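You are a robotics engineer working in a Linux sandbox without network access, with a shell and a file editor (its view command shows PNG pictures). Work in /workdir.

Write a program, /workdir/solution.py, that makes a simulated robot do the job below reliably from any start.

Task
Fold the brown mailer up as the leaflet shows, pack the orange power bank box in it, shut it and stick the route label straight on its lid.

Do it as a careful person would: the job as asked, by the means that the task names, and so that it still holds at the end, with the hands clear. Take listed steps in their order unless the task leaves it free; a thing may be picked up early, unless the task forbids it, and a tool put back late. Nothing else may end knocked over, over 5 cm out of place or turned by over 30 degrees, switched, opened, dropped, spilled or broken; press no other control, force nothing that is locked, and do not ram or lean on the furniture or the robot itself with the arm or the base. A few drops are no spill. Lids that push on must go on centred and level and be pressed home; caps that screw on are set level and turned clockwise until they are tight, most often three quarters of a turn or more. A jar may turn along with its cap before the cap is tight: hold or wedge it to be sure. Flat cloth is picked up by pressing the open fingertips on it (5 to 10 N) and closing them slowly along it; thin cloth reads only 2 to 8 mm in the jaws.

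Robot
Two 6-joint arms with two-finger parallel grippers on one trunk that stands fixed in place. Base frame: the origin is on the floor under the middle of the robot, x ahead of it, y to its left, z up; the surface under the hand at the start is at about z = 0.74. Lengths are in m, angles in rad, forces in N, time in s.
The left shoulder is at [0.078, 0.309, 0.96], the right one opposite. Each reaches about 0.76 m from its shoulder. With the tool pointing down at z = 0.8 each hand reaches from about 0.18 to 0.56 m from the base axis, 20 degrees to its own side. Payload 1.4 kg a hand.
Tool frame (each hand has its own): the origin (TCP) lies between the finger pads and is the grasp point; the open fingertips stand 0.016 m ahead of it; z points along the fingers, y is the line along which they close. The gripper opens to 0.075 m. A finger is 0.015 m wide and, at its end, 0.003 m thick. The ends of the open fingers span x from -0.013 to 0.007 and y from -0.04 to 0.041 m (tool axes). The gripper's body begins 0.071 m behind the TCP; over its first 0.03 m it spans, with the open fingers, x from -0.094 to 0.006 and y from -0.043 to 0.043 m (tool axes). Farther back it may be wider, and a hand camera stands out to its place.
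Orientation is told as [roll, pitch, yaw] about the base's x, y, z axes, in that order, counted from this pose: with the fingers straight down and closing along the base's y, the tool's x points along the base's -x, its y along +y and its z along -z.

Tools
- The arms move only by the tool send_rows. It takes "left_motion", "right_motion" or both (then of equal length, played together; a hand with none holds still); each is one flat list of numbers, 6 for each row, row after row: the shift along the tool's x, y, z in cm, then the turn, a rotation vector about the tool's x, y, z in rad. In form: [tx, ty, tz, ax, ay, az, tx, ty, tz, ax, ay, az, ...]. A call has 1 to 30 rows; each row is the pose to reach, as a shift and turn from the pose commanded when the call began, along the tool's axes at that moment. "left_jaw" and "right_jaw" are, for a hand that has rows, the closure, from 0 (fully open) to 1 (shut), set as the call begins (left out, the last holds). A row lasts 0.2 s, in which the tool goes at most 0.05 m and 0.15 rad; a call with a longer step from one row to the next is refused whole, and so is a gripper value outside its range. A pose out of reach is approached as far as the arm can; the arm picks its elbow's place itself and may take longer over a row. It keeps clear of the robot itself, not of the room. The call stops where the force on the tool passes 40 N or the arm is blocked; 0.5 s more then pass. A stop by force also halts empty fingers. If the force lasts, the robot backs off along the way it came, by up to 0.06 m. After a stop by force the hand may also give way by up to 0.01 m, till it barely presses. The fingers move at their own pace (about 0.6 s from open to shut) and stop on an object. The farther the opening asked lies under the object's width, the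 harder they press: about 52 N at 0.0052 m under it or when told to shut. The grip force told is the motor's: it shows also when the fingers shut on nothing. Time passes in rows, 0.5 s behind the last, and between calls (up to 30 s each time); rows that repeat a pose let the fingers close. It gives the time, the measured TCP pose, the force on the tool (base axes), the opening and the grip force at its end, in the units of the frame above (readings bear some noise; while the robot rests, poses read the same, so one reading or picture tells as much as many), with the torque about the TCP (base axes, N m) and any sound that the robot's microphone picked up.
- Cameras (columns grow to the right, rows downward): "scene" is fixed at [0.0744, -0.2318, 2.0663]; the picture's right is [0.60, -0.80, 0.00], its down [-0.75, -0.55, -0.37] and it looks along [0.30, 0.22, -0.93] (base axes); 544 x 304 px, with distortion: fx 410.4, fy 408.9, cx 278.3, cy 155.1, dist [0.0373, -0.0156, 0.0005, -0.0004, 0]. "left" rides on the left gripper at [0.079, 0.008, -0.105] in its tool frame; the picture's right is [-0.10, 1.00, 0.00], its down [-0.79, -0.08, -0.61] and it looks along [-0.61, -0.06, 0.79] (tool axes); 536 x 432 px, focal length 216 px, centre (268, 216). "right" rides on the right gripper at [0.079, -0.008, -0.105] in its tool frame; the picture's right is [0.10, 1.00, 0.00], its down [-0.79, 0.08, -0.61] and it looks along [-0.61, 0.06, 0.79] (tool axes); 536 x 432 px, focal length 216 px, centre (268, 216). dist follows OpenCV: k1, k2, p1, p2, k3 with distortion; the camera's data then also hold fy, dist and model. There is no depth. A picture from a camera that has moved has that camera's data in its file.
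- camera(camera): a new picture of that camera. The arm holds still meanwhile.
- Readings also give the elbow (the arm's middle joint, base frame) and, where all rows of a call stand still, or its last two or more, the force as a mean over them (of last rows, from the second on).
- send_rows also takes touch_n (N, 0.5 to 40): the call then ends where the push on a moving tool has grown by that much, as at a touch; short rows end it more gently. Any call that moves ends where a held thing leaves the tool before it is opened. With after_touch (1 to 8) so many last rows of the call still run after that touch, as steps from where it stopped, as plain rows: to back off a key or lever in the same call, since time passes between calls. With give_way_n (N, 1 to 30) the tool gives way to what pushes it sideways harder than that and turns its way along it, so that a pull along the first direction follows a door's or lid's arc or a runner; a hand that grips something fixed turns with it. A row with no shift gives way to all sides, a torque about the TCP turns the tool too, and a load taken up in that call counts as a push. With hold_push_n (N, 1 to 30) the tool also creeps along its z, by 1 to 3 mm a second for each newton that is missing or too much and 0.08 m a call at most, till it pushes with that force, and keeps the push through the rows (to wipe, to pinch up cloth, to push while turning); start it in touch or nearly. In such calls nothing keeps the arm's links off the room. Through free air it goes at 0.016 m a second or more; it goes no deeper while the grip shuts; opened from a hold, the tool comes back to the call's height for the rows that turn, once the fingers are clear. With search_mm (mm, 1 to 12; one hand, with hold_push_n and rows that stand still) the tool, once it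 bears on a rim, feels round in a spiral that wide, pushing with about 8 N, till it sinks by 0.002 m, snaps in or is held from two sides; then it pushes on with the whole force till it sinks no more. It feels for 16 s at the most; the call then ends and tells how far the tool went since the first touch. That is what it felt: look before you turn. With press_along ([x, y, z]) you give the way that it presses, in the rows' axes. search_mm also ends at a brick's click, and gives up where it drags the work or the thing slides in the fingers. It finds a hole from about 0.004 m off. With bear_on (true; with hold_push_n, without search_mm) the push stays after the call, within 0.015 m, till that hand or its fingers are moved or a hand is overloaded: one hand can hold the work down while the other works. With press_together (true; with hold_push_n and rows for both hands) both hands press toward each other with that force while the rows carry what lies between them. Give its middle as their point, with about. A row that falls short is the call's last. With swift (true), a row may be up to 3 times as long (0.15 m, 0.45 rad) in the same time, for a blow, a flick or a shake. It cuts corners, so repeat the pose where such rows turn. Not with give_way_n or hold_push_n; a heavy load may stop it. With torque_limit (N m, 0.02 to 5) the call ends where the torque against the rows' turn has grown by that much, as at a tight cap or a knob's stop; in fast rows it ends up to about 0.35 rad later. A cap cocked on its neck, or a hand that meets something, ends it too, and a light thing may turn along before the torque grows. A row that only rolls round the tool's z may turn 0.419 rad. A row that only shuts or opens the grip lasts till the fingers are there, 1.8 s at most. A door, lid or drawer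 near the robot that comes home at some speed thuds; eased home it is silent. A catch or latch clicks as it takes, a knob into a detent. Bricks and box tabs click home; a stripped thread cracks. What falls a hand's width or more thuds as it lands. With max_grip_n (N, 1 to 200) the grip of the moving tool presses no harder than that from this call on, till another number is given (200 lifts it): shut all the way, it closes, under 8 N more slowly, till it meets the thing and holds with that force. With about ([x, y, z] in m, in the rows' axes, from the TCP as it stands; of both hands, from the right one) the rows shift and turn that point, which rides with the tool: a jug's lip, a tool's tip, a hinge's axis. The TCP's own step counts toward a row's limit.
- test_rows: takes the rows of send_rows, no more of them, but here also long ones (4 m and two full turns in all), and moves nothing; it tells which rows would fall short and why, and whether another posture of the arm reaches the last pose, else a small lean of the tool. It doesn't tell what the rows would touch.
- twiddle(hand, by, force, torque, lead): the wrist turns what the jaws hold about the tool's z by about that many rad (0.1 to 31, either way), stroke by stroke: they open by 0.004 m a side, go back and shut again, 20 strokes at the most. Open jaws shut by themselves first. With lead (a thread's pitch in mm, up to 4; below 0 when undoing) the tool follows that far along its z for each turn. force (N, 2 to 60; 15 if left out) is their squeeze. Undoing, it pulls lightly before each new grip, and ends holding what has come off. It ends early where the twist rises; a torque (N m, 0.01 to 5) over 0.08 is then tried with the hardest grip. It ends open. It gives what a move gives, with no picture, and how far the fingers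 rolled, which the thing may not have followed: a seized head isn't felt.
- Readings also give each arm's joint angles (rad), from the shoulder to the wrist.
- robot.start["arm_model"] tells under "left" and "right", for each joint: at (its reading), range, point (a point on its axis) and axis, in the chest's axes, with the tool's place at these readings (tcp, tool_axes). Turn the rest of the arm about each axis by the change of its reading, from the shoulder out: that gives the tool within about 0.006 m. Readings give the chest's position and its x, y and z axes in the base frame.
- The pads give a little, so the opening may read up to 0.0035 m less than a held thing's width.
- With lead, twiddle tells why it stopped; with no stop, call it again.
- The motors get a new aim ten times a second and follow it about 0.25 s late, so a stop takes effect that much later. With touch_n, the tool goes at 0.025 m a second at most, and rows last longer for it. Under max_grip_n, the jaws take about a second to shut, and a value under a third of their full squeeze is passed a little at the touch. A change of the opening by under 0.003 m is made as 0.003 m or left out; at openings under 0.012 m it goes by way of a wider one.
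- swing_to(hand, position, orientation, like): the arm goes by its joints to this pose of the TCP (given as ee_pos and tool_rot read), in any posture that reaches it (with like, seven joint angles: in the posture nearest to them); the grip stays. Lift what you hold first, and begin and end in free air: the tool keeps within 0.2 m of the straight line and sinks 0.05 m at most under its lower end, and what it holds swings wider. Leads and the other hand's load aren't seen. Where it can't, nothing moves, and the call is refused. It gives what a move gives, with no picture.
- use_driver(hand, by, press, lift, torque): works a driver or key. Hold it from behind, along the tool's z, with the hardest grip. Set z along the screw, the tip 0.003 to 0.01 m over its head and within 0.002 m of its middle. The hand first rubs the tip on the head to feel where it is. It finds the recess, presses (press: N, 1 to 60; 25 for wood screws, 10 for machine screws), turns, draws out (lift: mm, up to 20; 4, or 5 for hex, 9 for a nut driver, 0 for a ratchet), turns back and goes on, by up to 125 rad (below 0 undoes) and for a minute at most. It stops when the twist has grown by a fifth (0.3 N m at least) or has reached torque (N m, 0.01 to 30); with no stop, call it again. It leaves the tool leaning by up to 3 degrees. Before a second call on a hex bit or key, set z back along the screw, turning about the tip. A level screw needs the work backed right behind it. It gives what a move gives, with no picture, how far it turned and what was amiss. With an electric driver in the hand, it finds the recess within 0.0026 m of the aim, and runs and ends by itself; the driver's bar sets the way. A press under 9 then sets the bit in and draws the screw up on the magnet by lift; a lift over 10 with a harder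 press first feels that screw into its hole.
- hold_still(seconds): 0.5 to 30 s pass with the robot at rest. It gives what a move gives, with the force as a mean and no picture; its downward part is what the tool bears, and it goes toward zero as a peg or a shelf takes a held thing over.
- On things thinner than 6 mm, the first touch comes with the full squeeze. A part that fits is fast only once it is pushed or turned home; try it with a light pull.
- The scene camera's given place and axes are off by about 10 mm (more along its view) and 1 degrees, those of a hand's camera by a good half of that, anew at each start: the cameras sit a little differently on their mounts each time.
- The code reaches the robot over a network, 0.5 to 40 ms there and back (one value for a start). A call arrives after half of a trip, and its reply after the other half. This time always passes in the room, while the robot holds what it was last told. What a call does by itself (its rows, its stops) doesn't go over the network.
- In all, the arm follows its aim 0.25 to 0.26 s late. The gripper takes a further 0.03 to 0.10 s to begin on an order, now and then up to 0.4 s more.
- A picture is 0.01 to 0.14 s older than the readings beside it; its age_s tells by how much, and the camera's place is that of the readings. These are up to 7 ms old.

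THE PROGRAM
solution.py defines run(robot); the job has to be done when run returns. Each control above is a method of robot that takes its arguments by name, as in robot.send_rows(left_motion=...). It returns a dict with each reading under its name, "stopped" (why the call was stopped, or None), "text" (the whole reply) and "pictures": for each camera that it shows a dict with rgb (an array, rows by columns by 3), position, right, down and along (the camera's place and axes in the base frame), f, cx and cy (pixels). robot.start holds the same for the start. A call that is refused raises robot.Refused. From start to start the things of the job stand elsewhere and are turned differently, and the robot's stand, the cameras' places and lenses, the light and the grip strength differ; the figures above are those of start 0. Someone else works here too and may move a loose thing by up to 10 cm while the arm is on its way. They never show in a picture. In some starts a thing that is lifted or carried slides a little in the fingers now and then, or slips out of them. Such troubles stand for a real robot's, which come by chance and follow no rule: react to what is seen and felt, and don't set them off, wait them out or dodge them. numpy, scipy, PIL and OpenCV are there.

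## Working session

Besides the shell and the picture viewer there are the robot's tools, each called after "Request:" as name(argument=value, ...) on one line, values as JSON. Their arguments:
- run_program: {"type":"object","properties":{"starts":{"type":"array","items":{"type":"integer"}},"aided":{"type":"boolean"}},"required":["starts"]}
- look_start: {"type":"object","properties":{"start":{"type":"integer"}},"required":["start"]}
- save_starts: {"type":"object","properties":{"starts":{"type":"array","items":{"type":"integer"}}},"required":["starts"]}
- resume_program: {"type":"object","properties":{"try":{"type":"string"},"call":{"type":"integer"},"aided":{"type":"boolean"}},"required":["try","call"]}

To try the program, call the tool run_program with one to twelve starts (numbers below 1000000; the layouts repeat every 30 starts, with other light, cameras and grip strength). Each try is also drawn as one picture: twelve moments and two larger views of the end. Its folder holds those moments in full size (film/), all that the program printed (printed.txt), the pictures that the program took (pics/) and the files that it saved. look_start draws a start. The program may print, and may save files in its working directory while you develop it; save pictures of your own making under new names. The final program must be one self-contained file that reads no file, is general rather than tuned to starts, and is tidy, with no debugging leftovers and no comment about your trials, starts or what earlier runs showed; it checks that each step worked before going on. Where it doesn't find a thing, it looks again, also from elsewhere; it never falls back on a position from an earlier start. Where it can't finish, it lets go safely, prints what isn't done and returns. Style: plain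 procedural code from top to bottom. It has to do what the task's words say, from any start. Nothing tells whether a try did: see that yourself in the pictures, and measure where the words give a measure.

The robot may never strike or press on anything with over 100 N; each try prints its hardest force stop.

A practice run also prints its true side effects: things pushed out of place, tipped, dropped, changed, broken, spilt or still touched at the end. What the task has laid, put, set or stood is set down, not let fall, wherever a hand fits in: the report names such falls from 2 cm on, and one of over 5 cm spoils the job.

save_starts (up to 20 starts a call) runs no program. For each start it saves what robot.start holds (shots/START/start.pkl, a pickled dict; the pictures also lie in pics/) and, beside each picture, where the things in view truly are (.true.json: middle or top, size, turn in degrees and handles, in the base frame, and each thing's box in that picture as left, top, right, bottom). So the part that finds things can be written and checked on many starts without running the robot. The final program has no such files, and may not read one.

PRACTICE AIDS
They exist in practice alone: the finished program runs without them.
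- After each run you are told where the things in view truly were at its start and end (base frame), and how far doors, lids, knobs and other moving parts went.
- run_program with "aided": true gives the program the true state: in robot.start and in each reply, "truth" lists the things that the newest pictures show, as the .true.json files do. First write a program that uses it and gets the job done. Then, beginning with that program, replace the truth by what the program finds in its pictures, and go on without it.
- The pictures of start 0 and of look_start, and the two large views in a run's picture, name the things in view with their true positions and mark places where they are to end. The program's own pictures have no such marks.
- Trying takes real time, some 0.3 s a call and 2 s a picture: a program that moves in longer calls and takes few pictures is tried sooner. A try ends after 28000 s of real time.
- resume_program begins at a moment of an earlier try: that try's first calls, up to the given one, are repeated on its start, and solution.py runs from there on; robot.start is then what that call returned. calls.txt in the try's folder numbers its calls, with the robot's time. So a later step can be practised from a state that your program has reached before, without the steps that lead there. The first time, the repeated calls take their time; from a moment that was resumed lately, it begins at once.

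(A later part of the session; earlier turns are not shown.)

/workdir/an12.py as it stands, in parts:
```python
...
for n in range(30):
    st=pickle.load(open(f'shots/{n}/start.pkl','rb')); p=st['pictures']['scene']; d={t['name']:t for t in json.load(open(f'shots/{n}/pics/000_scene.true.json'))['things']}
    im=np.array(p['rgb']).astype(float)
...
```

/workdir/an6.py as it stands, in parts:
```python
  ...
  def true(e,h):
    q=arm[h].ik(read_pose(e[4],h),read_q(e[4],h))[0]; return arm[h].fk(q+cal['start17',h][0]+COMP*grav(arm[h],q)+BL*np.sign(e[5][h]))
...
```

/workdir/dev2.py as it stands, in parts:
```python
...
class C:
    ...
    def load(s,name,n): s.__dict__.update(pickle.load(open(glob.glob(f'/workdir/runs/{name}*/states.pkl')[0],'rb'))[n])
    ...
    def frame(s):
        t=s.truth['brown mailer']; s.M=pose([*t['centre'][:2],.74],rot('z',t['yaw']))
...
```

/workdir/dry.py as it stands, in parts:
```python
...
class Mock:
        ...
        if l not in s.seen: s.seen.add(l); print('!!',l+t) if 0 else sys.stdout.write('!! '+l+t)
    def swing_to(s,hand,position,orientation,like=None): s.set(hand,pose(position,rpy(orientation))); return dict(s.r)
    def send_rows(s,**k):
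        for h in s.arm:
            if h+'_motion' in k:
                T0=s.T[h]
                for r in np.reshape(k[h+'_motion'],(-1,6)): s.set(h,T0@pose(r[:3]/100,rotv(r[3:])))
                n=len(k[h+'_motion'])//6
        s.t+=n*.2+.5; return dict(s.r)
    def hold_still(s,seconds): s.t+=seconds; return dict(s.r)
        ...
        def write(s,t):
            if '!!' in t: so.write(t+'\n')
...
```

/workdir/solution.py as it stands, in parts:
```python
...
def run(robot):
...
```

View /workdir/tmp/a.png

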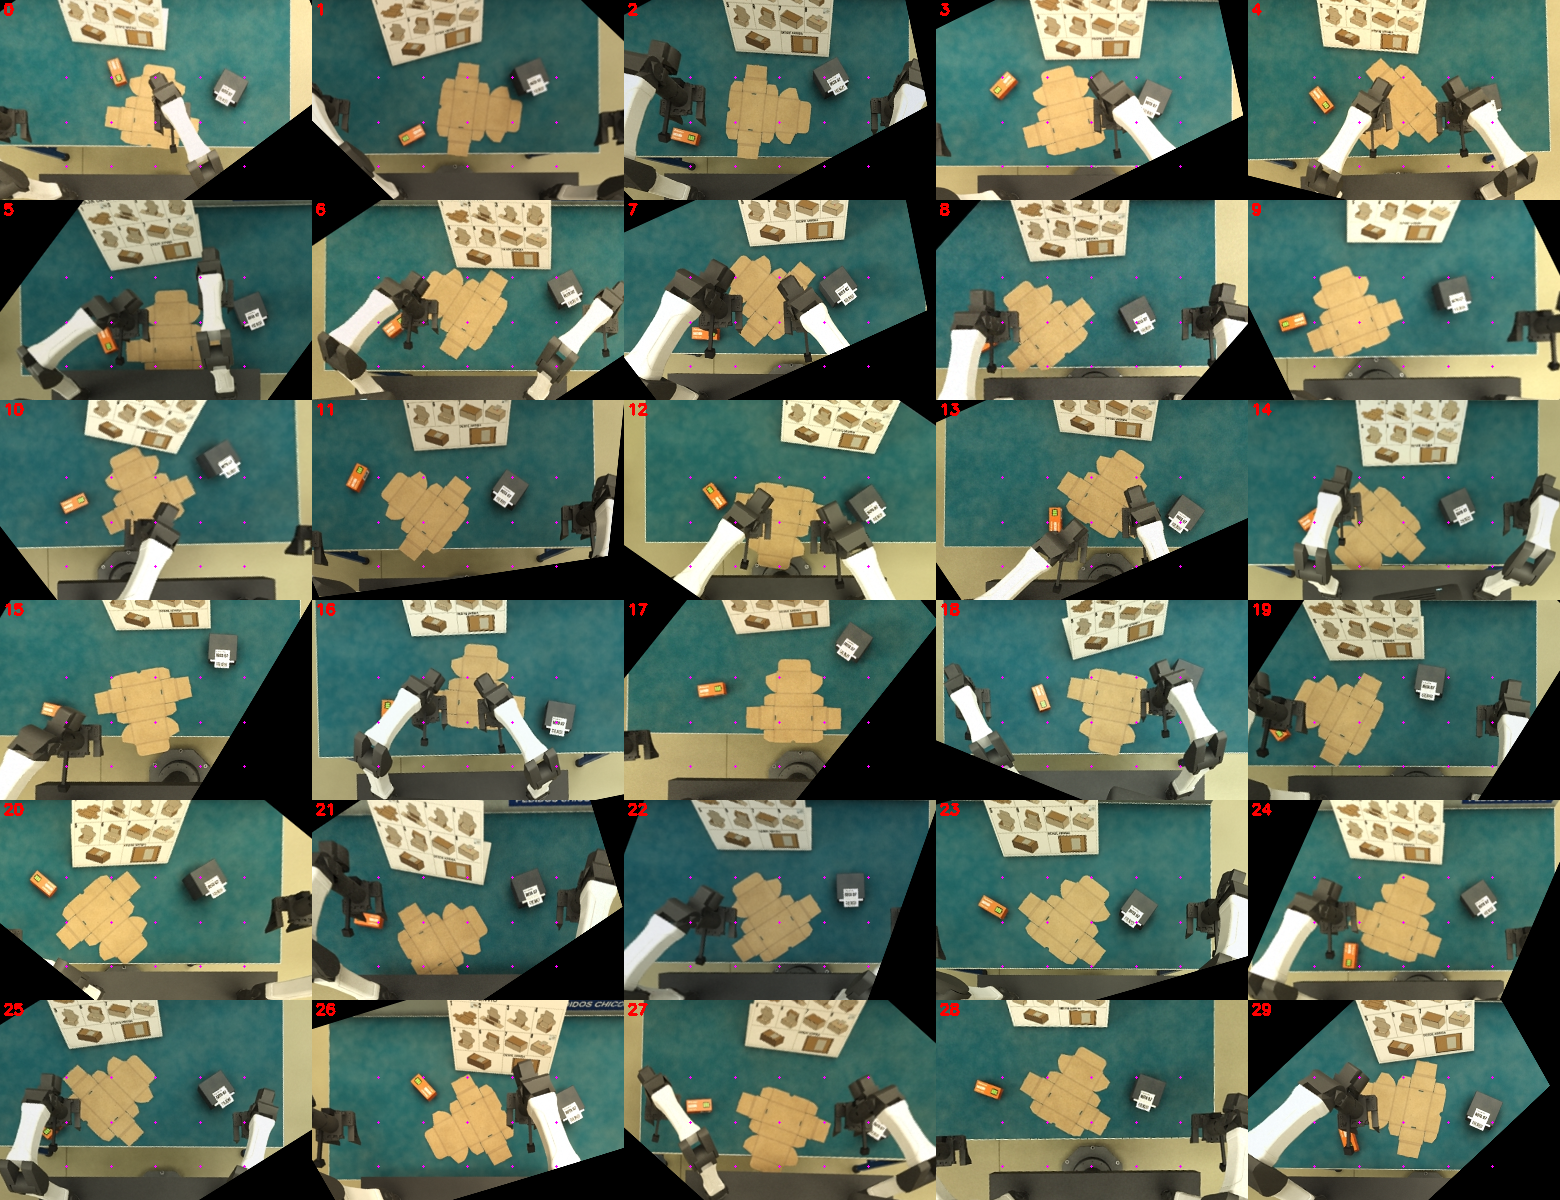

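```bash
mkdir -p /workdir/src; cd /workdir/src; cat > a_geometry.py <<'E'
"""Fold the mailer, pack the power bank in it, shut it and stick the label on its lid.

Lengths are in mm and forces in N. Joint angles are in rad, all other angles in degrees.
"""
from types import SimpleNamespace

import cv2
import numpy as np
from scipy.ndimage import map_coordinates
from scipy.optimize import least_squares
from scipy.spatial.transform import Rotation

HANDS = ('left', 'right')
OTHER = {'left': 'right', 'right': 'left'}
TABLE = 740.0
X, Y, Z = np.eye(3)

# What the program knows about the robot and the room; run() fills it in.
S = SimpleNamespace()


class Failed(Exception):
    """A step did not work."""


# ---------------------------------------------------------------- geometry

def cos(degrees):
    return np.cos(np.radians(degrees))


def sin(degrees):
    return np.sin(np.radians(degrees))


def unit(v):
    return np.asarray(v, float) / np.linalg.norm(v, axis=-1, keepdims=True)


def wrap(degrees, period=360):
    return (degrees + period / 2) % period - period / 2


def from_rotvec(v):
    return Rotation.from_rotvec(v).as_matrix()


def to_rotvec(R):
    return Rotation.from_matrix(R).as_rotvec()


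def spin(axis, radians):
    """Rotation matrices about a unit axis, for one angle or many."""
    K = np.array([[0, -axis[2], axis[1]], [axis[2], 0, -axis[0]], [-axis[1], axis[0], 0]])
    a = np.asarray(radians, float)[..., None, None]
    return np.eye(3) + np.sin(a) * K + (1 - np.cos(a)) * (K @ K)


def turn(axis, degrees):
    return spin(axis, np.radians(degrees))


def pose(p, R=np.eye(3)):
    p = np.asarray(p, float)
    T = np.zeros(np.broadcast_shapes(p.shape[:-1], R.shape[:-2]) + (4, 4))
    T[..., :3, :3], T[..., :3, 3], T[..., 3, 3] = R, p, 1
    return T


def on_table(x, y, yaw):
    return pose([x, y, TABLE], turn(Z, yaw))


def yaw_of(T):
    return np.degrees(np.arctan2(T[1, 0], T[0, 0]))


def inverse(T):
    return np.linalg.inv(T)


def apply(T, points):
    return np.asarray(points, float) @ np.swapaxes(T[..., :3, :3], -1, -2) + (
        T[..., None, :3, 3] if np.ndim(points) > 1 else T[..., :3, 3])


def nudged(T, twist):
    """T shifted and turned about its own origin, along the base axes."""
    return pose(T[:3, 3] + twist[:3], from_rotvec(twist[3:]) @ T[:3, :3])


def difference(A, B):
    """The twist that nudges B into A."""
    return np.r_[A[:3, 3] - B[:3, 3], to_rotvec(A[:3, :3] @ B[:3, :3].T)]


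def pointing(fingers, camera_side):
    """Tool axes from the way the fingers point and the side that the camera is on."""
    z = unit(fingers)
    y = unit(np.cross(z, camera_side))
    return np.array([np.cross(y, z), y, z]).T


# ---------------------------------------------------------------- the mailer's shape
# Mailer frame: origin under the middle of its base, x to its right, y toward the lid.
# A name ending in + or - is the panel on the +x or -x side.

CARD = 3.0


def both_sides(half):
    return half + [(-x, y) for x, y in reversed(half) if x]


def list_panels():
    """Each panel: its parent, a point on its crease, the way it points when flat, its outline."""
    panels = {
        'base': (None, (0, 0), (0, 1), both_sides([(88.2, -51.5), (88.2, 51.5)])),
        'front': ('base', (0, -51.5), (0, -1),
                  both_sides([(0, -100.5), (7.5, -103.5), (11, -111.2), (85, -111.2), (85, -51.5)])),
        'back': ('base', (0, 51.5), (0, 1), both_sides([(85, 51.5), (85, 110.5)])),
        'lid': ('back', (0, 110.5), (0, 1), both_sides([(76.8, 110.5), (76.8, 210.2)])),
        'tuck': ('lid', (0, 210.2), (0, 1),
                 both_sides([(72.3, 210.2), (72.3, 243), (69.5, 253), (61.5, 261), (50, 264.3)])),
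    }
    ear = [(85, 54.8), (128, 54.8), (132.3, 59), (132.3, 93.5), (107.5, 108), (85, 108.8)]
    for mark, s in (('+', 1), ('-', -1)):
        for name, parent, crease, outline in (
                ('front ear', 'front', (85, -81.8), [(x, -y) for x, y in reversed(ear)]),
                ('back ear', 'back', (85, 81.8), ear),
                ('outer', 'base', (88.2, 0), [(88.2, -53.3), (147.2, -53.3), (147.2, 53.3), (88.2, 53.3)]),
                ('top', 'outer' + mark, (147.2, 0), [(147.2, -49.3), (154, -49.3), (154, 49.3), (147.2, 49.3)]),
                ('inner', 'top' + mark, (154, 0), [(154, -49), (210.8, -46.3), (210.8, -10), (213.8, -8),
                                                   (213.8, 8), (210.8, 10), (210.8, 46.3), (154, 49)]),
                ('wing', 'lid', (76.8, 171), [(76.8, 112.5), (85, 114.5), (94.5, 118.8), (103, 124.8), (112, 134),
                                              (120, 145), (126.7, 156), (126.7, 186.5), (76.8, 204.2)])):
            panels[name + mark] = (parent, (s * crease[0], crease[1]), (s, 0), [(s * x, y) for x, y in outline[::s]])
    return panels


PANELS = list_panels()
NAMES = list(PANELS)
CREASE = {name: np.array([*panel[1], CARD / 2]) for name, panel in PANELS.items()}
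OUTWARD = {name: np.array([*panel[2], 0.0]) for name, panel in PANELS.items()}


def panel_poses(folds, frame=np.eye(4)):
    """For each panel the transform from the flat blank to where it is, given the creases' angles."""
    poses = {'base': frame}
    for name in NAMES[1:]:
        R = turn(np.cross(OUTWARD[name], Z), folds[name])
        poses[name] = poses[PANELS[name][0]] @ pose(CREASE[name] - R @ CREASE[name], R)
    return poses


def panel_blocks(folds, frame):
    """The mailer as thin blocks, each a pose and half sizes."""
    blocks = []
    for name, T in panel_poses(folds, frame).items():
        low, high = np.min(PANELS[name][3], 0), np.max(PANELS[name][3], 0)
        blocks.append((T @ pose([*(low + high) / 2, CARD / 2]), np.array([*(high - low) / 2, CARD / 2])))
    return blocks


E
cat > b_arm.py <<'E'
# ---------------------------------------------------------------- the arms

SIDE = {'left': -1, 'right': 1}
JOINTS = [0, 1, 3, 4, 5, 6]
LOW = np.array([-2.58, -1.53, 0.04, -1.53, 0.04, -2.05])
HIGH = np.array([3.01, 2.05, 2.85, 1.53, 3.10, 2.05])
LINKS = np.array([(20, 0, 0), (0, 0, 264), (-60, 0, 245), (0, 0, 74), (0, 0, 0), (44, 0, 166.3)])
STIFFNESS = np.array([80, 80, 80, 10, 10, 10]) * 1e3       # of the motors, N mm / rad
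SAG = np.array([0, 1.3, 1.3, 10, 8, 10]) * 1e-6            # of the gears behind them, rad / (N mm)
BACKLASH = np.array([3, 1, 1, 1.5, 2, 1.5]) * 1e-3
FRICTION = np.array([9, 24, 18, 21, 20, 17]) * 1e-3        # how far a moving joint trails its aim
DOWN = np.diag([-1.0, 1.0, -1.0])
TIP = np.array([0, 0, 16.0])
OPEN = 75.0


def chain(hand, q):
    """The tool's pose, the joints' axes and a point on each, for one posture or many."""
    s = SIDE[hand]
    q = np.asarray(q, float) - [0, 0, 0, 0, np.pi / 2, 0]
    R, p = np.eye(3), np.broadcast_to([60.0, -300 * s, 960], q.shape[:-1] + (3,))
    axes, points = [], []
    for j, axis in enumerate((s * Z, Y, Y, Y, s * X, s * Z)):
        R = R @ spin(axis, q[..., j])
        axes.append(R @ axis)
        points.append(p)
        p = p + R @ LINKS[j]
    return pose(p, R), np.stack(axes, -2), np.stack(points, -2)


def forward(hand, q):
    return chain(hand, q)[0]


def posture(hand, T):
    """Joint angles for tool poses; NaN where the arm is too short."""
    s = SIDE[hand]
    wrist = T[..., :3, 3] - T[..., :3, :3] @ LINKS[5] - [60, -300 * s, 960]
    yaw = np.arctan2(wrist[..., 1], wrist[..., 0])
    R = spin(Z, -yaw) @ T[..., :3, :3]
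    pitch = np.arctan2(R[..., 0, 2], R[..., 2, 2]) % (2 * np.pi)
    out = np.hypot(wrist[..., 0], wrist[..., 1]) - LINKS[0, 0] - LINKS[3, 2] * np.sin(pitch)
    up = wrist[..., 2] - LINKS[3, 2] * np.cos(pitch)
    upper, fore = np.linalg.norm(LINKS[1:3], axis=1)
    with np.errstate(invalid='ignore'):
        bend = np.arccos((out ** 2 + up ** 2 - upper ** 2 - fore ** 2) / (2 * upper * fore))
    shoulder = np.arctan2(out, up) - np.arctan2(fore * np.sin(bend), upper + fore * np.cos(bend))
    elbow = bend + np.arctan2(-LINKS[2, 0], LINKS[2, 2])
    return np.stack([s * yaw, shoulder, elbow, pitch - shoulder - elbow,
                     np.pi / 2 - s * np.arcsin(np.clip(R[..., 1, 2], -1, 1)),
                     s * np.arctan2(R[..., 1, 0], R[..., 1, 1])], -1)


def joint_margin(q):
    """How far postures keep from the joints' ends, in rad; below 0 if out of reach."""
    return np.nan_to_num(np.minimum(q - LOW, HIGH - q), nan=-1).min(-1)


def load_torques(axes, points, place, force):
    return (axes * np.cross(place[..., None, :] - points, np.asarray(force, float)[..., None, :])).sum(-1)


def weight_torques(hand, q):
    T, axes, points = chain(hand, q)
    total = 0
    for weight, last_joint, place in ((11.8, 1, (points[..., 1, :] + points[..., 2, :]) / 2),
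                                      (9.8, 2, (points[..., 2, :] + points[..., 3, :]) / 2),
                                      (4.9, 4, points[..., 4, :]), (7.8, 5, apply(T, [-35, 0, -100]))):
        total = total + load_torques(axes, points, place, -weight * Z) * (np.arange(6) <= last_joint)
    return total


def misreading(hand, q):
    """True joint angles less the motors' readings."""
    return S.arm[hand].zero + S.arm[hand].sag * weight_torques(hand, q)


def tool_pose(hand):
    """Where the tool truly is."""
    arm = S.arm[hand]
    lag = arm.aim + arm.lead - arm.read
    strain = np.sign(lag) * BACKLASH + SAG * STIFFNESS * (lag - np.clip(lag, -FRICTION, FRICTION))
    return forward(hand, arm.read + misreading(hand, arm.read) - strain)


# ---------------------------------------------------------------- keeping clear

FINGER_BALLS = np.array([(0, 2, 11, 5.5), (-2, 3, -4, 8), (-14, 3, -6, 7), (-3, 5, -24, 11), (-26, 5, -24, 11),
                         (-4, 10, -45, 13), (-30, 10, -45, 13), (-56, 10, -48, 12), (-85, 10, -57, 12)], float)
PALM_BALLS = np.array([(x, y, -80, 19) for x in (-12, -46, -80) for y in (-25, 0, 25)] + [
    (-44, 0, -112, 34), (-44, 0, -145, 34), (-44, 0, -172, 38), (79, 0, -105, 18), (45, 0, -118, 13),
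    (15, 0, -115, 13)], float)


def arm_balls(hand, q, gap):
    """Centres and radii of balls that cover fingers, palm, camera and arm. The two fingertips come first."""
    T, _, points = chain(hand, q)
    fingers = [(x, s * (y + gap / 2), z, r) for x, y, z, r in FINGER_BALLS for s in (1, -1)]
    balls = np.vstack([fingers, PALM_BALLS])
    elbow, wrist = points[..., 2:3, :], points[..., 3:4, :]
    forearm = elbow + (wrist - elbow) * np.linspace(0, 1, 6)[:, None]
    return np.concatenate([apply(T, balls[:, :3]), forearm], -2), np.r_[balls[:, 3], [36] * 6]


def gap_to_blocks(balls, blocks):
    """For each posture, the least distance from the balls to any of the blocks."""
    centres, radii = balls
    least = np.full(centres.shape[:-2], 1e3)
    for T, half in blocks:
        beyond = np.abs((centres - T[:3, 3]) @ T[:3, :3]) - half
        distance = np.linalg.norm(np.maximum(beyond, 0), axis=-1) + np.minimum(beyond.max(-1), 0)
        least = np.minimum(least, (distance - radii).min(-1))
    return least


def gap_to_balls(balls, others):
    distance = np.linalg.norm(balls[0][..., :, None, :] - others[0][..., None, :, :], axis=-1)
    return (distance - balls[1][:, None] - others[1]).min((-1, -2))


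def gap_to_table(balls):
    return (balls[0][..., 2] - balls[1]).min(-1) - TABLE


def gap_to_trunk(balls):
    """Distance from the hand to the robot's trunk and to the arms' feet."""
    centres, radii = balls[0][..., :-6, :], balls[1][:-6]
    blocks = [(pose([0, 0, 600]), np.array([168, 480, 262]))]
    blocks += [(pose([60, y, 900]), np.array([66, 66, 110])) for y in (-300, 300)]
    return gap_to_blocks((centres, radii), blocks)


E
cd ..; cat > build.py <<'E'
import glob,sys
def source(): return ''.join(open(f).read() for f in sorted(glob.glob('/workdir/src/*.py')))
if __name__=='__main__': open(sys.argv[1] if len(sys.argv)>1 else '/workdir/core.py','w').write(source())
E
python build.py; cat > t1.py <<'E'
from core import *
import pickle,kin
B,H,OK=pickle.load(open('tmp/coll2.pkl','rb')); st=pickle.load(open('shots/22/start.pkl','rb'))
for h in HANDS:
    a=kin.Arm(st,h); q=np.array([.4,.5,1.8,.3,1.2,.7]); T=a.fk(q); T[:3,3]*=1e3; print(np.abs(forward(h,q)-T).max(),posture(h,T))
pc=lambda e:np.round(np.percentile(e,[1,5,25,50,75,95,99]))
for nm,D in (('body',B),('ok',OK)): print(nm,pc(gap_to_trunk(arm_balls('right',np.array([d[1] for d in D]),75))))
def mm(T): T=T.copy(); T[:3,3]*=1e3; return T
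for nm,D in (('hand',H),('ok',[o for o in OK if o[5]=='hand'])): print(nm,pc(gap_to_balls(arm_balls('right',np.array([d[1] for d in D]),75),arm_balls('left',posture('left',np.array([mm(d[3]) for d in D])),75))))
e=gap_to_trunk(arm_balls('right',np.array([d[1] for d in B]),75))
for b,v in list(zip(B,e)):
    if v>15: print(np.round(b[1],2),np.round(b[0][:3,3]*1e3),int(v))
E
python t1.py | head -40
```

```text
0.11214128625789499 [0.4001 0.4998 1.8004 0.3    1.2    0.6999]
0.03991113377112043 [0.4    0.5001 1.7999 0.2999 1.1999 0.6999]
body [-35. -23.  -9.  -2.   4.  13.  47.]
ok [ -6.  -1.  27.  66. 158. 247. 272.]
hand [-36. -27. -17.  -4.  20.  48.  60.]
ok [-33. -28. -13.  18.  66. 148. 189.]
[ 0.91  0.83  2.48 -1.2   1.4  -1.47] [345.  39. 757.] 35
[ 1.02  0.83  2.36 -1.09  2.15  1.68] [352.  74. 775.] 19
[ 1.6  -0.31  2.61  0.14  2.38  1.66] [143.   9. 927.] 26
[1.4  0.1  1.87 1.17 1.83 1.69] [111.  -3. 937.] 57
[1.6  0.2  1.85 0.64 2.13 0.78] [109.  93. 940.] 62
[ 0.9   1.01  2.37 -1.43  1.74  1.48] [340.  80. 755.] 26
[ 0.92  1.    2.36 -1.37  1.85 -1.67] [405.   5. 765.] 41
[-0.49  0.9   2.76 -1.51  1.03  1.58] [ 399. -343.  775.] 41
[0.91 2.06 0.03 1.54 1.23 0.66] [217.  35. 586.] 22
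[1.71 0.03 2.16 1.12 2.66 1.42] [155. -61. 944.] 45
[ 1.69  0.38  1.87  1.    2.08 -1.12] [137.  15. 900.] 18
[1.66 0.22 1.82 1.36 2.25 1.44] [107. -35. 939.] 50
[ 0.1  -0.95  2.66  0.95  1.71  1.28] [ 215. -265.  916.] 15
[ 0.98  0.82  2.43 -1.27  1.51 -1.45] [349.  68. 790.] 26
[ 1.74 -0.23  2.28  1.11  2.43  1.52] [121. -87. 942.] 64
[ 1.88 -0.39  2.61  0.22  2.43  0.  ] [109. -38. 936.] 39
[ 1.1   1.01  2.01 -0.96  2.08 -1.59] [395.  99. 771.] 28
```

```bash
cd /workdir; cat >> t1.py <<'E'
print('----')
A=arm_balls('right',np.array([d[1] for d in H]),75); Bq=arm_balls('left',posture('left',np.array([mm(d[3]) for d in H])),75)
d=np.linalg.norm(A[0][:,:,None]-Bq[0][:,None],axis=-1)-A[1][:,None]-Bq[1]
import collections
def nm(i): return 'fing%d'%(i//2) if i<18 else 'palm' if i<27 else ['m1','m2','wc','cam','br','br2'][i-27] if i<33 else 'fore%d'%(i-33)
G=collections.defaultdict(list)
for k in range(len(d)):
    i,j=np.unravel_index(d[k].argmin(),d[k].shape); G[tuple(sorted((nm(i),nm(j))))].append(d[k].min())
for k,v in sorted(G.items(),key=lambda kv:-len(kv[1]))[:24]: print(k,len(v),np.round(np.percentile(v,[0,50,100])))
E
python t1.py | sed -n '/----/,$p'
```

```text
----
('fing8', 'wc') 33 [-8. 19. 61.]
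('fing8', 'palm') 31 [-26.   5.  45.]
('palm', 'palm') 21 [-35. -22.  27.]
('fing5', 'palm') 13 [-23.  11.  19.]
('cam', 'palm') 13 [-28.  -9.  32.]
('palm', 'wc') 13 [ 8. 35. 59.]
('fing8', 'm1') 10 [-35.  -6.  21.]
('fing5', 'fing8') 9 [-13.  -6.  56.]
('fing4', 'palm') 9 [-23. -20.  12.]
('fore5', 'wc') 9 [27. 46. 66.]
('cam', 'm1') 8 [-43. -27.   9.]
('fing7', 'palm') 8 [-18. -11.  19.]
('fing8', 'm2') 7 [-7.  2. 37.]
('cam', 'fing5') 6 [-17.  -3.  31.]
('fing6', 'palm') 6 [-23. -10.  31.]
('fing3', 'palm') 5 [-26. -19.  -6.]
('fing4', 'fing5') 5 [-16.  -3.  15.]
('br2', 'fing8') 5 [-19. -13.  -1.]
('br', 'palm') 5 [-22. -15.  -5.]
('fing3', 'fing6') 4 [-23. -17. -11.]
('fing4', 'fing6') 4 [-20. -14.  12.]
('cam', 'fore5') 4 [ 3. 10. 30.]
('fing3', 'fing8') 4 [-11.   5.  44.]
('fing6', 'fing8') 4 [-11.   3.  19.]
```

```bash
cd /workdir; cat > t2.py <<'E'
from core import *
import pickle,collections
B,H,OK=pickle.load(open('tmp/coll2.pkl','rb'))
def mm(T): T=T.copy(); T[:3,3]*=1e3; return T
def balls(h,q,x):
    T,ax,P=chain(h,q); c,r=arm_balls(h,q,75); s=SIDE[h]
    fr=np.stack([ax[:,4]*s,ax[:,3],np.cross(ax[:,4]*s,ax[:,3])],-1)
    e=[P[:,4]+fr@x[0:3],P[:,4]+fr@x[4:7],P[:,3]+fr@x[8:11],P[:,3]+fr@(x[8:11]*[1,-1,1])]+[apply(T,x[12:15]*[1,k,1]) for k in (1,-1)]
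    return np.concatenate([c,np.stack(e,1)],1),np.r_[r,x[3],x[7],x[11],x[11],x[15],x[15]]
qs=lambda D:(np.array([d[1] for d in D]),posture('left',np.array([mm(d[3]) for d in D])))
qH=qs(H); qO=qs([o for o in OK if o[5]=='hand'])
g=lambda q,x:gap_to_balls(balls('right',q[0],x),balls('left',q[1],x))
x0=np.array([-50,0,0,35,40,0,0,30,0,25,0,35,-90,65,-65,15.])
r=least_squares(lambda x:np.r_[np.maximum(g(qH,x),0),.3*np.minimum(g(qH,x)+10,0),.5*np.minimum(g(qO,x)+10,0),(x-x0)*.1],x0,loss='soft_l1',f_scale=8); print(np.round(r.x))
for q in (qH,qO): print(np.round(np.percentile(g(q,r.x),[1,5,25,50,75,95,99])))
E
python t2.py
```

```text
[-70.   5.  -0.  40.  39.  -1.  -1.  29. -26.  23.   9.  26. -87.  64.
 -69.   4.]
[-36. -27. -18. -11.  -6.   1.   4.]
[-33. -28. -13.  13.  60. 148. 189.]
```

```bash
cd /workdir/src; python - <<'E'
s=open('b_arm.py').read()
s=s.replace("""    T, _, points = chain(hand, q)
    fingers""","""    T, axes, points = chain(hand, q)
    fingers""")
s=s.replace("""    return np.concatenate([apply(T, balls[:, :3]), forearm], -2), np.r_[balls[:, 3], [36] * 6]""",
"""    motor = points[..., 4:5, :] + SIDE[hand] * axes[..., 4:5, :] * np.array([[-70], [39]])
    return np.concatenate([apply(T, balls[:, :3]), motor, forearm], -2), np.r_[balls[:, 3], 40, 29, [38] * 6]""")
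s=s.replace("balls[0][..., :-6, :], balls[1][:-6]","balls").replace("""    centres, radii = balls
    blocks = [(pose([0, 0, 600]), np.array([168, 480, 262]))]
    blocks += [(pose([60, y, 900]), np.array([66, 66, 110])) for y in (-300, 300)]
    return gap_to_blocks((centres, radii), blocks)""","""    return gap_to_blocks(balls, TRUNK)""")
s=s.replace("""

def arm_balls""","""
TRUNK = [(pose([0, 0, 600]), np.array([168, 480, 262])), (pose([-50, 0, 1000]), np.array([110, 130, 400])),
         (pose([60, 300, 900]), np.array([66, 66, 110])), (pose([60, -300, 900]), np.array([66, 66, 110]))]


def arm_balls""")
s=s.replace('''    """Distance from the hand to the robot's trunk and to the arms' feet."""\n''','')
open('b_arm.py','w').write(s)
E
cat > c_motion.py <<'E'
# ---------------------------------------------------------------- moving

def way(p, R, tip=TIP, push=(0, 0, 0)):
    """A waypoint: the tool's point `tip` lies at p, its axes are R, and it bears on things with `push`."""
    return SimpleNamespace(p=np.array(p, float), R=R, tip=np.array(tip, float), push=np.array(push, float))


def placed(frame, ways):
    """Waypoints given in a frame, in the base frame."""
    R = frame[:3, :3]
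    return [way(apply(frame, w.p), R @ w.R, w.tip, R @ w.push) for w in ways]


def pose_of(w):
    return pose(w.p - w.R @ w.tip, w.R)


def take_readings(reply):
    for hand in HANDS:
        arm = S.arm[hand]
        R = Rotation.from_euler('xyz', reply[hand + '_tool_rot']).as_matrix() @ DOWN
        arm.read = posture(hand, pose(np.array(reply[hand + '_ee_pos']) * 1e3, R))
        if not np.abs(arm.read - np.array(reply[hand + '_joint angles'])[JOINTS]).max() < 0.004:
            arm.read = np.array(reply[hand + '_joint angles'])[JOINTS]
        arm.gap = reply[hand + '_finger_gap'] * 1e3
    S.text = reply['text']


def restart_from_readings(hand, command=None):
    """Plan on from where the arm is; `command` is the pose that it was last told, if not that same one."""
    arm = S.arm[hand]
    arm.command = forward(hand, arm.read) if command is None else command
    arm.aim, arm.lead = arm.read, np.nan_to_num(posture(hand, arm.command) - arm.read)
    arm.q, arm.push = arm.read + misreading(hand, arm.read), np.zeros(3)


def send(aims, jaws=None, **options):
    """Run the motors through lists of aims, leading each joint by the lag that its friction causes."""
    poses = {hand: [S.arm[hand].command] for hand in aims}
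    for k in range(len(next(iter(aims.values())))):
        steps = {}
        for hand in aims:
            arm, change = S.arm[hand], aims[hand][k] - S.arm[hand].aim
            arm.lead = np.where(np.abs(change) > 3e-4, np.sign(change) * (arm.friction + BACKLASH), arm.lead)
            arm.aim = aims[hand][k]
            steps[hand] = difference(forward(hand, np.clip(arm.aim + arm.lead, LOW, HIGH)), poses[hand][-1])
        rows = 1 + int(max(max(np.linalg.norm(d[:3]) / 48, np.linalg.norm(d[3:]) / 0.145) for d in steps.values()))
        for hand, step in steps.items():
            poses[hand] += [nudged(poses[hand][-1], step * (i + 1) / rows) for i in range(rows)]
    for first in range(1, len(poses[hand]), 30):
        for hand in aims:
            batch = inverse(S.arm[hand].command) @ np.array(poses[hand][first:first + 30])
            S.arm[hand].command = poses[hand][first:first + 30][-1]
            options[hand + '_motion'] = np.c_[batch[:, :3, 3] / 10, to_rotvec(batch[:, :3, :3])].ravel().tolist()
            if hand in (jaws or {}):
                options[hand + '_jaw'] = float(1 - jaws[hand] / OPEN)
        reply = S.robot.send_rows(**options)
        take_readings(reply)
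        if reply['stopped'] or 'out of reach' in reply['text']:
            for hand in aims:
                restart_from_readings(hand)
                S.arm[hand].lost = True
            raise Failed(reply['stopped'] or 'the arm fell short of a pose')


def motor_aims(hand, q, tip=TIP, push=(0, 0, 0)):
    """What the motors must read for the arm to take postures and push there."""
    T, axes, points = chain(hand, q)
    return q - misreading(hand, q) + load_torques(axes, points, apply(T, tip), push) * (1 / STIFFNESS + SAG)


def move(ways, speed=100, jaws=None, **options):
    """Move one or both hands in straight lines through lists of waypoints; speed is in mm a second."""
    aims = {hand: [] for hand in ways}
    state = {hand: (S.arm[hand].q, S.arm[hand].push) for hand in ways}
    for i in range(max(map(len, ways.values()))):
        legs, rows = {}, 1
        for hand in ways:
            w, (q, push) = ways[hand][min(i, len(ways[hand]) - 1)], state[hand]
            begin = forward(hand, q) @ pose(w.tip)
            step = difference(pose(w.p, w.R), begin)
            legs[hand] = (w, begin, step, push)
            rows = max(rows, np.linalg.norm(step[:3]) / (0.2 * speed), np.linalg.norm(step[3:]) / 0.08,
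                       np.linalg.norm(w.push - push) / 4)
        shares = np.linspace(0, 1, int(np.ceil(rows - 1e-3)) + 1)[1:]
        for hand, (w, begin, step, push) in legs.items():
            q = posture(hand, np.array([nudged(begin, step * t) for t in shares]) @ pose(-w.tip))
            if joint_margin(q).min() < -0.03:
                raise Failed(f'the {hand} hand cannot reach {np.round(w.p)}')
            aims[hand] += list(motor_aims(hand, q, w.tip, push + (w.push - push) * shares[:, None]))
            state[hand] = (q[-1], w.push)
    for hand in ways:
        S.arm[hand].q, S.arm[hand].push = state[hand]
    send(aims, jaws, **options)


def set_jaws(hand, gap, force=None):
    options = {} if force is None else {'max_grip_n': force}
    send({hand: [S.arm[hand].aim]}, {hand: gap}, **options)


def wait(seconds):
    take_readings(S.robot.hold_still(seconds=seconds))


def settle(hand, tolerance=1.0):
    """In free air, take out what the arm still lacks to its aim."""
    arm = S.arm[hand]
    for _ in range(3):
        lacking = arm.aim - arm.read
        if np.linalg.norm(apply(forward(hand, arm.aim), TIP) - apply(forward(hand, arm.read), TIP)) < tolerance:
            return
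        onward = lacking * arm.lead > 0
        back = np.where(np.abs(lacking) > 0.003, lacking - (arm.lead + lacking), arm.lead)
        arm.lead = np.where(onward, arm.lead + lacking, back)
        send({hand: [arm.aim]})


def clearance(hand, q, gap, blocks, other=None):
    """How far postures keep from the table, the trunk, the other arm and the blocks."""
    balls = arm_balls(hand, q, gap)
    other = other or arm_balls(OTHER[hand], S.arm[OTHER[hand]].q, S.arm[OTHER[hand]].gap)
    return np.minimum.reduce([gap_to_table(balls), gap_to_trunk(balls) - 10, gap_to_balls(balls, other),
                              gap_to_blocks(balls, blocks)])


def joint_path(hand, corners):
    """Postures along straight lines in joint space, a row's worth apart."""
    path = []
    for a, b in zip(corners, corners[1:]):
        probe = forward(hand, np.linspace(a, b, 9))
        length = np.linalg.norm(np.diff(probe[:, :3, 3], axis=0), axis=1).sum()
        rows = int(max(length / 38, np.linalg.norm(b - a) / 0.13)) + 1
        path += list(np.linspace(a, b, rows + 1)[1:])
    return np.array(path)


def free_path(hand, goal, gap, blocks):
    """A path in joint space that keeps 25 mm clear, or as far as its two ends do."""
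    begin = S.arm[hand].q
    ends = clearance(hand, np.array([begin, goal]), gap, blocks)
    random = np.random.default_rng(0)

    def raised(q, spread):
        T = forward(hand, q)
        shift = -T[:3, 2] * random.uniform(0, 90) + Z * random.uniform(0, 1.5 * spread)
        return posture(hand, nudged(T, np.r_[shift + random.normal(0, spread / 3, 3), random.normal(0, spread / 500, 3)]))

    for attempt in range(600):
        spread = min(40 + 2 * attempt, 200)
        middle = [[], [raised((begin + goal) / 2, spread)], [raised(begin, spread), raised(goal, spread)],
                  [raised(q, spread) for q in (begin, (begin + goal) / 2, goal)]][attempt and 1 + attempt % 3]
        if middle and joint_margin(np.array(middle)).min() < 0.03:
            continue
        path = joint_path(hand, [begin, *middle, goal])
        fine = np.linspace(np.vstack([begin, path[:-1]]), path, 3, axis=1)[:, 1:].reshape(-1, 6)
        count = np.arange(len(fine))
        needed = np.minimum(25, np.minimum(ends[0] - 2 + 2 * count, ends[1] - 2 + 2 * count[::-1]))
        if (clearance(hand, fine, gap, blocks) >= needed).all():
            return path
    raise Failed(f'the {hand} hand has no free way')


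def travel(hand, goal, gap=None):
    """Bring a hand through free air to a posture, and its jaws to an opening."""
    arm = S.arm[hand]
    if joint_margin(goal) < -0.03:
        raise Failed(f'the {hand} hand cannot reach its goal')
    path = free_path(hand, goal, max(arm.gap, gap or 0), obstacles() + panel_blocks(S.folds, S.box))
    arm.q, arm.push = goal, np.zeros(3)
    send({hand: list(motor_aims(hand, np.vstack([path, goal])))}, None if gap is None else {hand: gap})
    if arm.lost:
        command_anew(hand)


def command_anew(hand):
    """After a call that was cut short, make sure of the commanded pose again by naming one."""
    T = forward(hand, S.arm[hand].aim)
    take_readings(S.robot.swing_to(hand=hand, position=(T[:3, 3] / 1e3).tolist(), orientation=Rotation.from_matrix(
        T[:3, :3] @ DOWN).as_euler('xyz').tolist(), like=np.insert(S.arm[hand].aim, 2, 0).tolist()))
    restart_from_readings(hand, T)
    S.arm[hand].lost = False


def parking(hand):
    return posture(hand, pose([230, -470 * SIDE[hand], 990], pointing(-Z, [-1, SIDE[hand] * 0.6, 0])))


def park(hand, gap=None):
    if np.abs(S.arm[hand].q - parking(hand)).max() > 0.15:
        travel(hand, parking(hand), gap)


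def obstacles():
    return [block for block in (S.feeder, S.bank, S.leaflet) if block is not None]


E
cat > d_vision.py <<'E'
# ---------------------------------------------------------------- seeing the mailer

def list_edges():
    """Points along the panels' edges on the flat blank, their outward normals and their panels."""
    points, normals, owners = [], [], []
    for index, name in enumerate(NAMES):
        outline = np.array(PANELS[name][3], float)
        for a, b in zip(outline, np.roll(outline, -1, 0)):
            length = np.linalg.norm(b - a)
            if length > 7.5:
                for t in np.linspace(3 / length, 1 - 3 / length, int(length / 4)):
                    points.append([*(a + (b - a) * t), CARD / 2])
                    normals.append([(b - a)[1] / length, (a - b)[0] / length, 0])
                    owners.append(index)
    return np.array(points), np.array(normals), np.array(owners)


def draw_blank():
    """A map of the flat blank, a pixel a millimetre, that tells the panel at each place."""
    plan = np.full((560, 560), -1, np.int16)
    for index, name in enumerate(NAMES):
        cv2.fillPoly(plan, [np.round((np.array(PANELS[name][3]) + 279.5) * 16).astype(np.int32)], index, shift=4)
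    return plan


def list_carriers():
    """carriers[i, j] tells whether the crease of panel j moves panel i."""
    carriers = np.eye(len(NAMES), dtype=bool)
    for i, name in enumerate(NAMES[1:], 1):
        carriers[i] |= carriers[NAMES.index(PANELS[name][0])]
    return carriers


EDGE_POINTS, EDGE_NORMALS, EDGE_OWNERS = list_edges()
PLAN = draw_blank()
CARRIERS = list_carriers()


def lens_pose(picture):
    u, _, vt = np.linalg.svd(np.array([picture['right'], picture['down'], picture['along']]).T)
    return pose(np.array(picture['position']) * 1e3, u @ vt)


def view_of(picture, camera, T):
    return SimpleNamespace(camera=camera, T=T, rgb=np.asarray(picture['rgb'], np.float32),
                           focal=np.array([picture['f'], picture.get('fy', picture['f'])]),
                           centre=np.array([picture['cx'], picture['cy']]) - 0.5,
                           dist=np.array(picture.get('dist', [0.0] * 5)))


def look(camera):
    """Take a picture; it comes with the best guess of where the camera was."""
    picture = S.robot.camera(camera=camera)['pictures'][camera]
    return view_of(picture, camera, S.scene if camera == 'scene' else tool_pose(camera) @ S.arm[camera].mount)


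def project(view, points):
    """Pixels and depths of points."""
    local = (points - view.T[:3, 3]) @ view.T[:3, :3]
    depth = np.maximum(local[..., 2], 1)
    x, y = np.clip(local[..., 0] / depth, -3, 3), np.clip(local[..., 1] / depth, -3, 3)
    k1, k2, p1, p2, k3 = view.dist
    r = np.minimum(x * x + y * y, 1)
    grow = 1 + r * (k1 + r * (k2 + r * k3))
    bent = [x * grow + 2 * p1 * x * y + p2 * (r + 2 * x * x), y * grow + p1 * (r + 2 * y * y) + 2 * p2 * x * y]
    return np.stack(bent, -1) * view.focal + view.centre, local[..., 2]


def sample(image, pixels):
    """Values at pixels, in between them too; 0 outside the picture."""
    where = [pixels[..., 1], pixels[..., 0]]
    if image.ndim == 2:
        return map_coordinates(image, where, order=1)
    return np.stack([map_coordinates(image[..., k], where, order=1) for k in range(image.shape[2])], -1)


def is_card(rgb):
    r, g, b = np.moveaxis(rgb + 1, -1, 0)
    return (r > 1.08 * g) & (r < 1.62 * g) & (g > 1.33 * b) & (r > 58)


def is_table(rgb):
    r, g, b = np.moveaxis(rgb + 1, -1, 0)
    return (g > 1.35 * r) & (b > 1.2 * r) & (b < 1.45 * g) & (g > 22)


def first_hits(poses, eye, points):
    """Along rays from the eye through points: the first panel met (or -1), and how far away it is."""
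    rays = unit(points - eye)
    local = inverse(poses)
    origins = local[:, :3, :3] @ eye + local[:, :3, 3]
    directions = rays @ np.swapaxes(local[:, :3, :3], 1, 2)
    reach = (CARD / 2 - origins[:, 2:]) / (directions[..., 2] + 1e-9)
    places = np.clip(origins[:, None, :2] + directions[..., :2] * reach[..., None] + 280, 0, 559).astype(int)
    reach[(PLAN[places[..., 1], places[..., 0]] != np.arange(len(poses))[:, None]) | (reach < 0)] = np.inf
    return np.where(np.isfinite(reach.min(0)), reach.argmin(0), -1), reach.min(0)


def visible_edges(view, box, folds):
    """The edge points that a view shows: place, panel, pixel, outward direction in the picture, and what is behind."""
    poses = np.array(list(panel_poses(folds, box).values()))
    eye, R = view.T[:3, 3], poses[EDGE_OWNERS, :3, :3]
    points = np.einsum('nij,nj->ni', R, EDGE_POINTS) + poses[EDGE_OWNERS, :3, 3]
    normals, faces = np.einsum('nij,nj->ni', R, EDGE_NORMALS), R[:, :, 2]
    facing = ((eye - points) * faces).sum(1)
    points = points - faces * (np.sign(facing * ((eye - points) * normals).sum(1)) * CARD / 2)[:, None]
    across = unit(np.cross(np.cross(normals, faces), points - eye))
    across *= np.sign((across * normals).sum(1))[:, None]
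    pixels, depth = project(view, points)
    distance = np.linalg.norm(points - eye, axis=1)
    _, nearest = first_hits(poses, eye, points)
    behind, beyond = first_hits(poses, eye, points + across * np.maximum(4, 3 * depth / view.focal[0])[:, None])
    along = unit(project(view, points + np.cross(normals, faces))[0] - pixels + 1e-9)
    outward = along[:, ::-1] * [1, -1]
    outward *= np.sign((outward * (project(view, points + across)[0] - pixels)).sum(1))[:, None]
    size = np.array(view.rgb.shape[1::-1])
    keep = (depth > 30) & (nearest > distance - 8) & (pixels > 2).all(1) & (pixels < size - 3).all(1)
    keep &= (behind < 0) | (beyond > distance + 10)
    return SimpleNamespace(points=points[keep], owners=EDGE_OWNERS[keep], pixels=pixels[keep],
                           outward=outward[keep], clear=behind[keep] < 0)


def measure_edges(view, edges, reach):
    """How far outward of each edge point, in pixels, the picture goes from card to table; and where it does."""
    offsets = np.arange(-reach - 3, reach + 3.01, 0.5)
    colours = sample(view.rgb, edges.pixels[:, None] + edges.outward[:, None] * offsets[:, None])
    warmth = colours[..., 0] - 0.8 * colours[..., 1]
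    step = warmth[:, 4:-8] - warmth[:, 8:-4]
    fitting = is_card(colours[:, :-12]) & is_table(colours[:, 12:]) & edges.clear[:, None]
    k = (step * fitting / (1 + (offsets[6:-6] / reach) ** 2))[:, 1:-1].argmax(1) + 1
    n = np.arange(len(k))
    a, b, c = step[n, k - 1], step[n, k], step[n, k + 1]
    return offsets[k + 6] + 0.25 * np.clip((a - c) / np.minimum(a - 2 * b + c, -1e-6), -2, 2), fitting[n, k] & (b > 8)


def edge_rates(view, edges, box, folds):
    """How the edges move outward in the picture with the camera's twist, the mailer's twist and its creases."""
    here = edges.points
    gradient = np.stack([((project(view, here + 0.1 * axis)[0] - edges.pixels) * edges.outward).sum(1) / 0.1
                         for axis in (X, Y, Z)], -1)
    camera = -np.c_[gradient, np.cross(here - view.T[:3, 3], gradient)]
    whole = np.c_[gradient, np.cross(here - box[:3, 3], gradient)]
    creases = [np.cross(here - apply(T, CREASE[name]), gradient) @ T[:3, :3] @ np.cross(OUTWARD[name], Z)
               for name, T in panel_poses(folds, box).items()]
    return camera, np.c_[whole, (np.radians(creases).T * CARRIERS[edges.owners])[:, 1:]]


def spreads(mm, degrees):
    return np.maximum(np.r_[np.broadcast_to(mm, 3), np.radians(np.broadcast_to(degrees, 3))], 1e-5)


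def fit_mailer(views, box, folds, box_spread, fold_spread, camera_spread, reaches=(12, 8, 6, 4, 3, 3)):
    """Fit the mailer's pose, its creases and the cameras' poses to the edges in some views.

    The spreads say how far each may be from what is given. The views' poses are changed in place.
    """
    spread = np.r_[box_spread, [fold_spread.get(name, 0.3) for name in NAMES[1:]], np.tile(camera_spread, len(views))]
    shared, guesses, x = 5 + len(NAMES), [view.T for view in views], np.zeros(len(spread))
    fit = SimpleNamespace(box=box, folds=dict(folds))
    for reach in reaches:
        rates, misses, owners, expected = [], [], [], []
        for i, view in enumerate(views):
            edges = visible_edges(view, fit.box, fit.folds)
            miss, found = measure_edges(view, edges, reach)
            rate = np.zeros((len(miss), len(x)))
            rate[:, shared + 6 * i:shared + 6 * i + 6], rate[:, :shared] = edge_rates(view, edges, fit.box, fit.folds)
            rates.append(rate[found])
            misses.append(miss[found])
            owners.append(edges.owners[found])
        J, miss, step = np.vstack(rates), np.concatenate(misses), np.zeros(len(x))
        for scale in (reach / 2, reach / 3, reach / 5, reach / 6):
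            weight = 0.5 / (1 + ((miss - J @ step) / scale) ** 2) / max(1, reach / 4) ** 2
            information = (J.T * weight) @ J + np.diag(spread ** -2.0)
            step = np.linalg.solve(information, J.T @ (weight * miss) - x / spread ** 2)
        x += step
        fit.box = nudged(box, x[:6])
        fit.folds = {name: folds[name] + change for name, change in zip(NAMES[1:], x[6:])}
        for i, view in enumerate(views):
            view.T = nudged(guesses[i], x[shared + 6 * i:shared + 6 * i + 6])
    good = np.abs(miss - J @ step) < 0.8
    fit.count, fit.share = good.sum(), good.sum() / max(len(good), 1)
    fit.counts = dict(zip(NAMES, np.bincount(np.concatenate(owners)[good], minlength=len(NAMES))))
    fit.covariance = np.linalg.inv(information)
    return fit


def search_mailer(view, box, folds, shifts, yaws):
    """Of all these shifts over the table and turns of the mailer, the one that best matches its outline."""
    blur = max(1.0, 0.4 * np.diff(shifts[:2])[0] * view.focal[0] / np.linalg.norm(view.T[:3, 3] - box[:3, 3]))
    card, table = (cv2.GaussianBlur(mask.astype(np.float32), (0, 0), blur) for mask in (is_card(view.rgb), is_table(view.rgb)))
    grid = np.stack(np.meshgrid(shifts, shifts, [0]), -1).reshape(-1, 1, 3)
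    best = (-1, box)
    for yaw in yaws:
        turned = nudged(box, np.r_[0, 0, 0, Z * np.radians(yaw)])
        edges = visible_edges(view, turned, folds)
        pick = np.flatnonzero(edges.clear)[::3]
        pixels, margin = project(view, edges.points[pick] + grid)[0], edges.outward[pick] * (1 + 1.5 * blur)
        score = (sample(card, pixels - margin) * (sample(table, pixels + margin) + 0.3 - 0.3 * sample(card, pixels + margin))).sum(1)
        if score.max() > best[0]:
            best = (score.max(), nudged(turned, np.r_[grid[score.argmax(), 0], 0, 0, 0]))
    return best[1], best[0]


E
cd ..; python build.py; cat > t3.py <<'E'
from core import *
import pickle,json,time
flat={n:0. for n in NAMES[1:]}
for n in range(30):
    st=pickle.load(open(f'shots/{n}/start.pkl','rb')); p=st['pictures']['scene']; d={t['name']:t for t in json.load(open(f'shots/{n}/pics/000_scene.true.json'))['things']}
    v=view_of(p,'scene',lens_pose(p)); t=time.time()
    b,sc=search_mailer(v,on_table(420,80,0),flat,np.arange(-270,271,15),np.arange(0,360,6))
    f=fit_mailer([v],b,flat,spreads([30,30,0],[0,0,10]),{},spreads([1,1,15],.01),(5,4,3,3))
    m=d['brown mailer']; print(n,round(sc),np.round(f.box[:2,3]-np.array(m['centre'][:2])*1e3),round(wrap(yaw_of(f.box)-m['yaw']),1),f.count,round(f.share,2),round(time.time()-t,1),end=' | ' if n%2==0 else '\n')
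E
python t3.py
```

```text
0 59 [-6. 35.] -1.1 218 0.99 1.5 | 1 104 [10. -1.] 0.7 310 0.99 1.4
2 120 [-3. 13.] -0.0 325 0.99 1.5 | 3 85 [ 3. 13.] -0.1 274 0.99 1.4
4 76 [-0.  6.] 1.7 227 0.96 1.5 | 5 51 [ 16. -31.] 0.6 152 0.99 1.4
6 89 [-17.  -5.] -0.2 271 1.0 1.4 | 7 69 [ 7. -4.] -0.6 224 0.98 1.4
8 82 [-3. -6.] 0.8 243 0.98 1.4 | 9 94 [-7.  9.] 1.1 321 1.0 1.4
10 93 [-3.  5.] 0.8 266 0.98 1.4 | 11 89 [-17.  14.] 1.1 285 0.99 1.4
12 43 [11.  6.] 0.5 136 0.99 1.5 | 13 76 [-12. -15.] -0.0 264 0.99 1.4
14 72 [10. -9.] 0.0 242 0.99 1.4 | 15 84 [-12.   1.] -0.3 262 0.99 1.4
16 71 [ 4. 18.] 0.9 231 0.97 1.5 | 17 83 [ -5. -10.] -0.8 267 1.0 1.4
18 79 [ 12. -23.] 0.5 254 0.98 1.4 | 19 88 [4. 6.] -0.9 293 0.99 1.5
20 115 [14. -8.] 0.5 333 0.99 1.5 | 21 99 [ -8. -12.] -0.2 266 0.97 1.4
22 92 [16. 24.] -0.7 312 0.98 1.4 | 23 97 [-9. 13.] 0.1 347 0.99 1.5
24 89 [-21.   7.] 0.3 308 0.99 1.5 | 25 93 [-9. 26.] -0.7 309 0.99 1.5
26 98 [ -8. -11.] -0.2 327 0.99 1.5 | 27 84 [ -2. -16.] -1.7 256 1.0 1.4
28 105 [25. -8.] 0.1 345 0.99 1.4 | 29 83 [-13. -12.] -0.9 286 1.0 1.4
```

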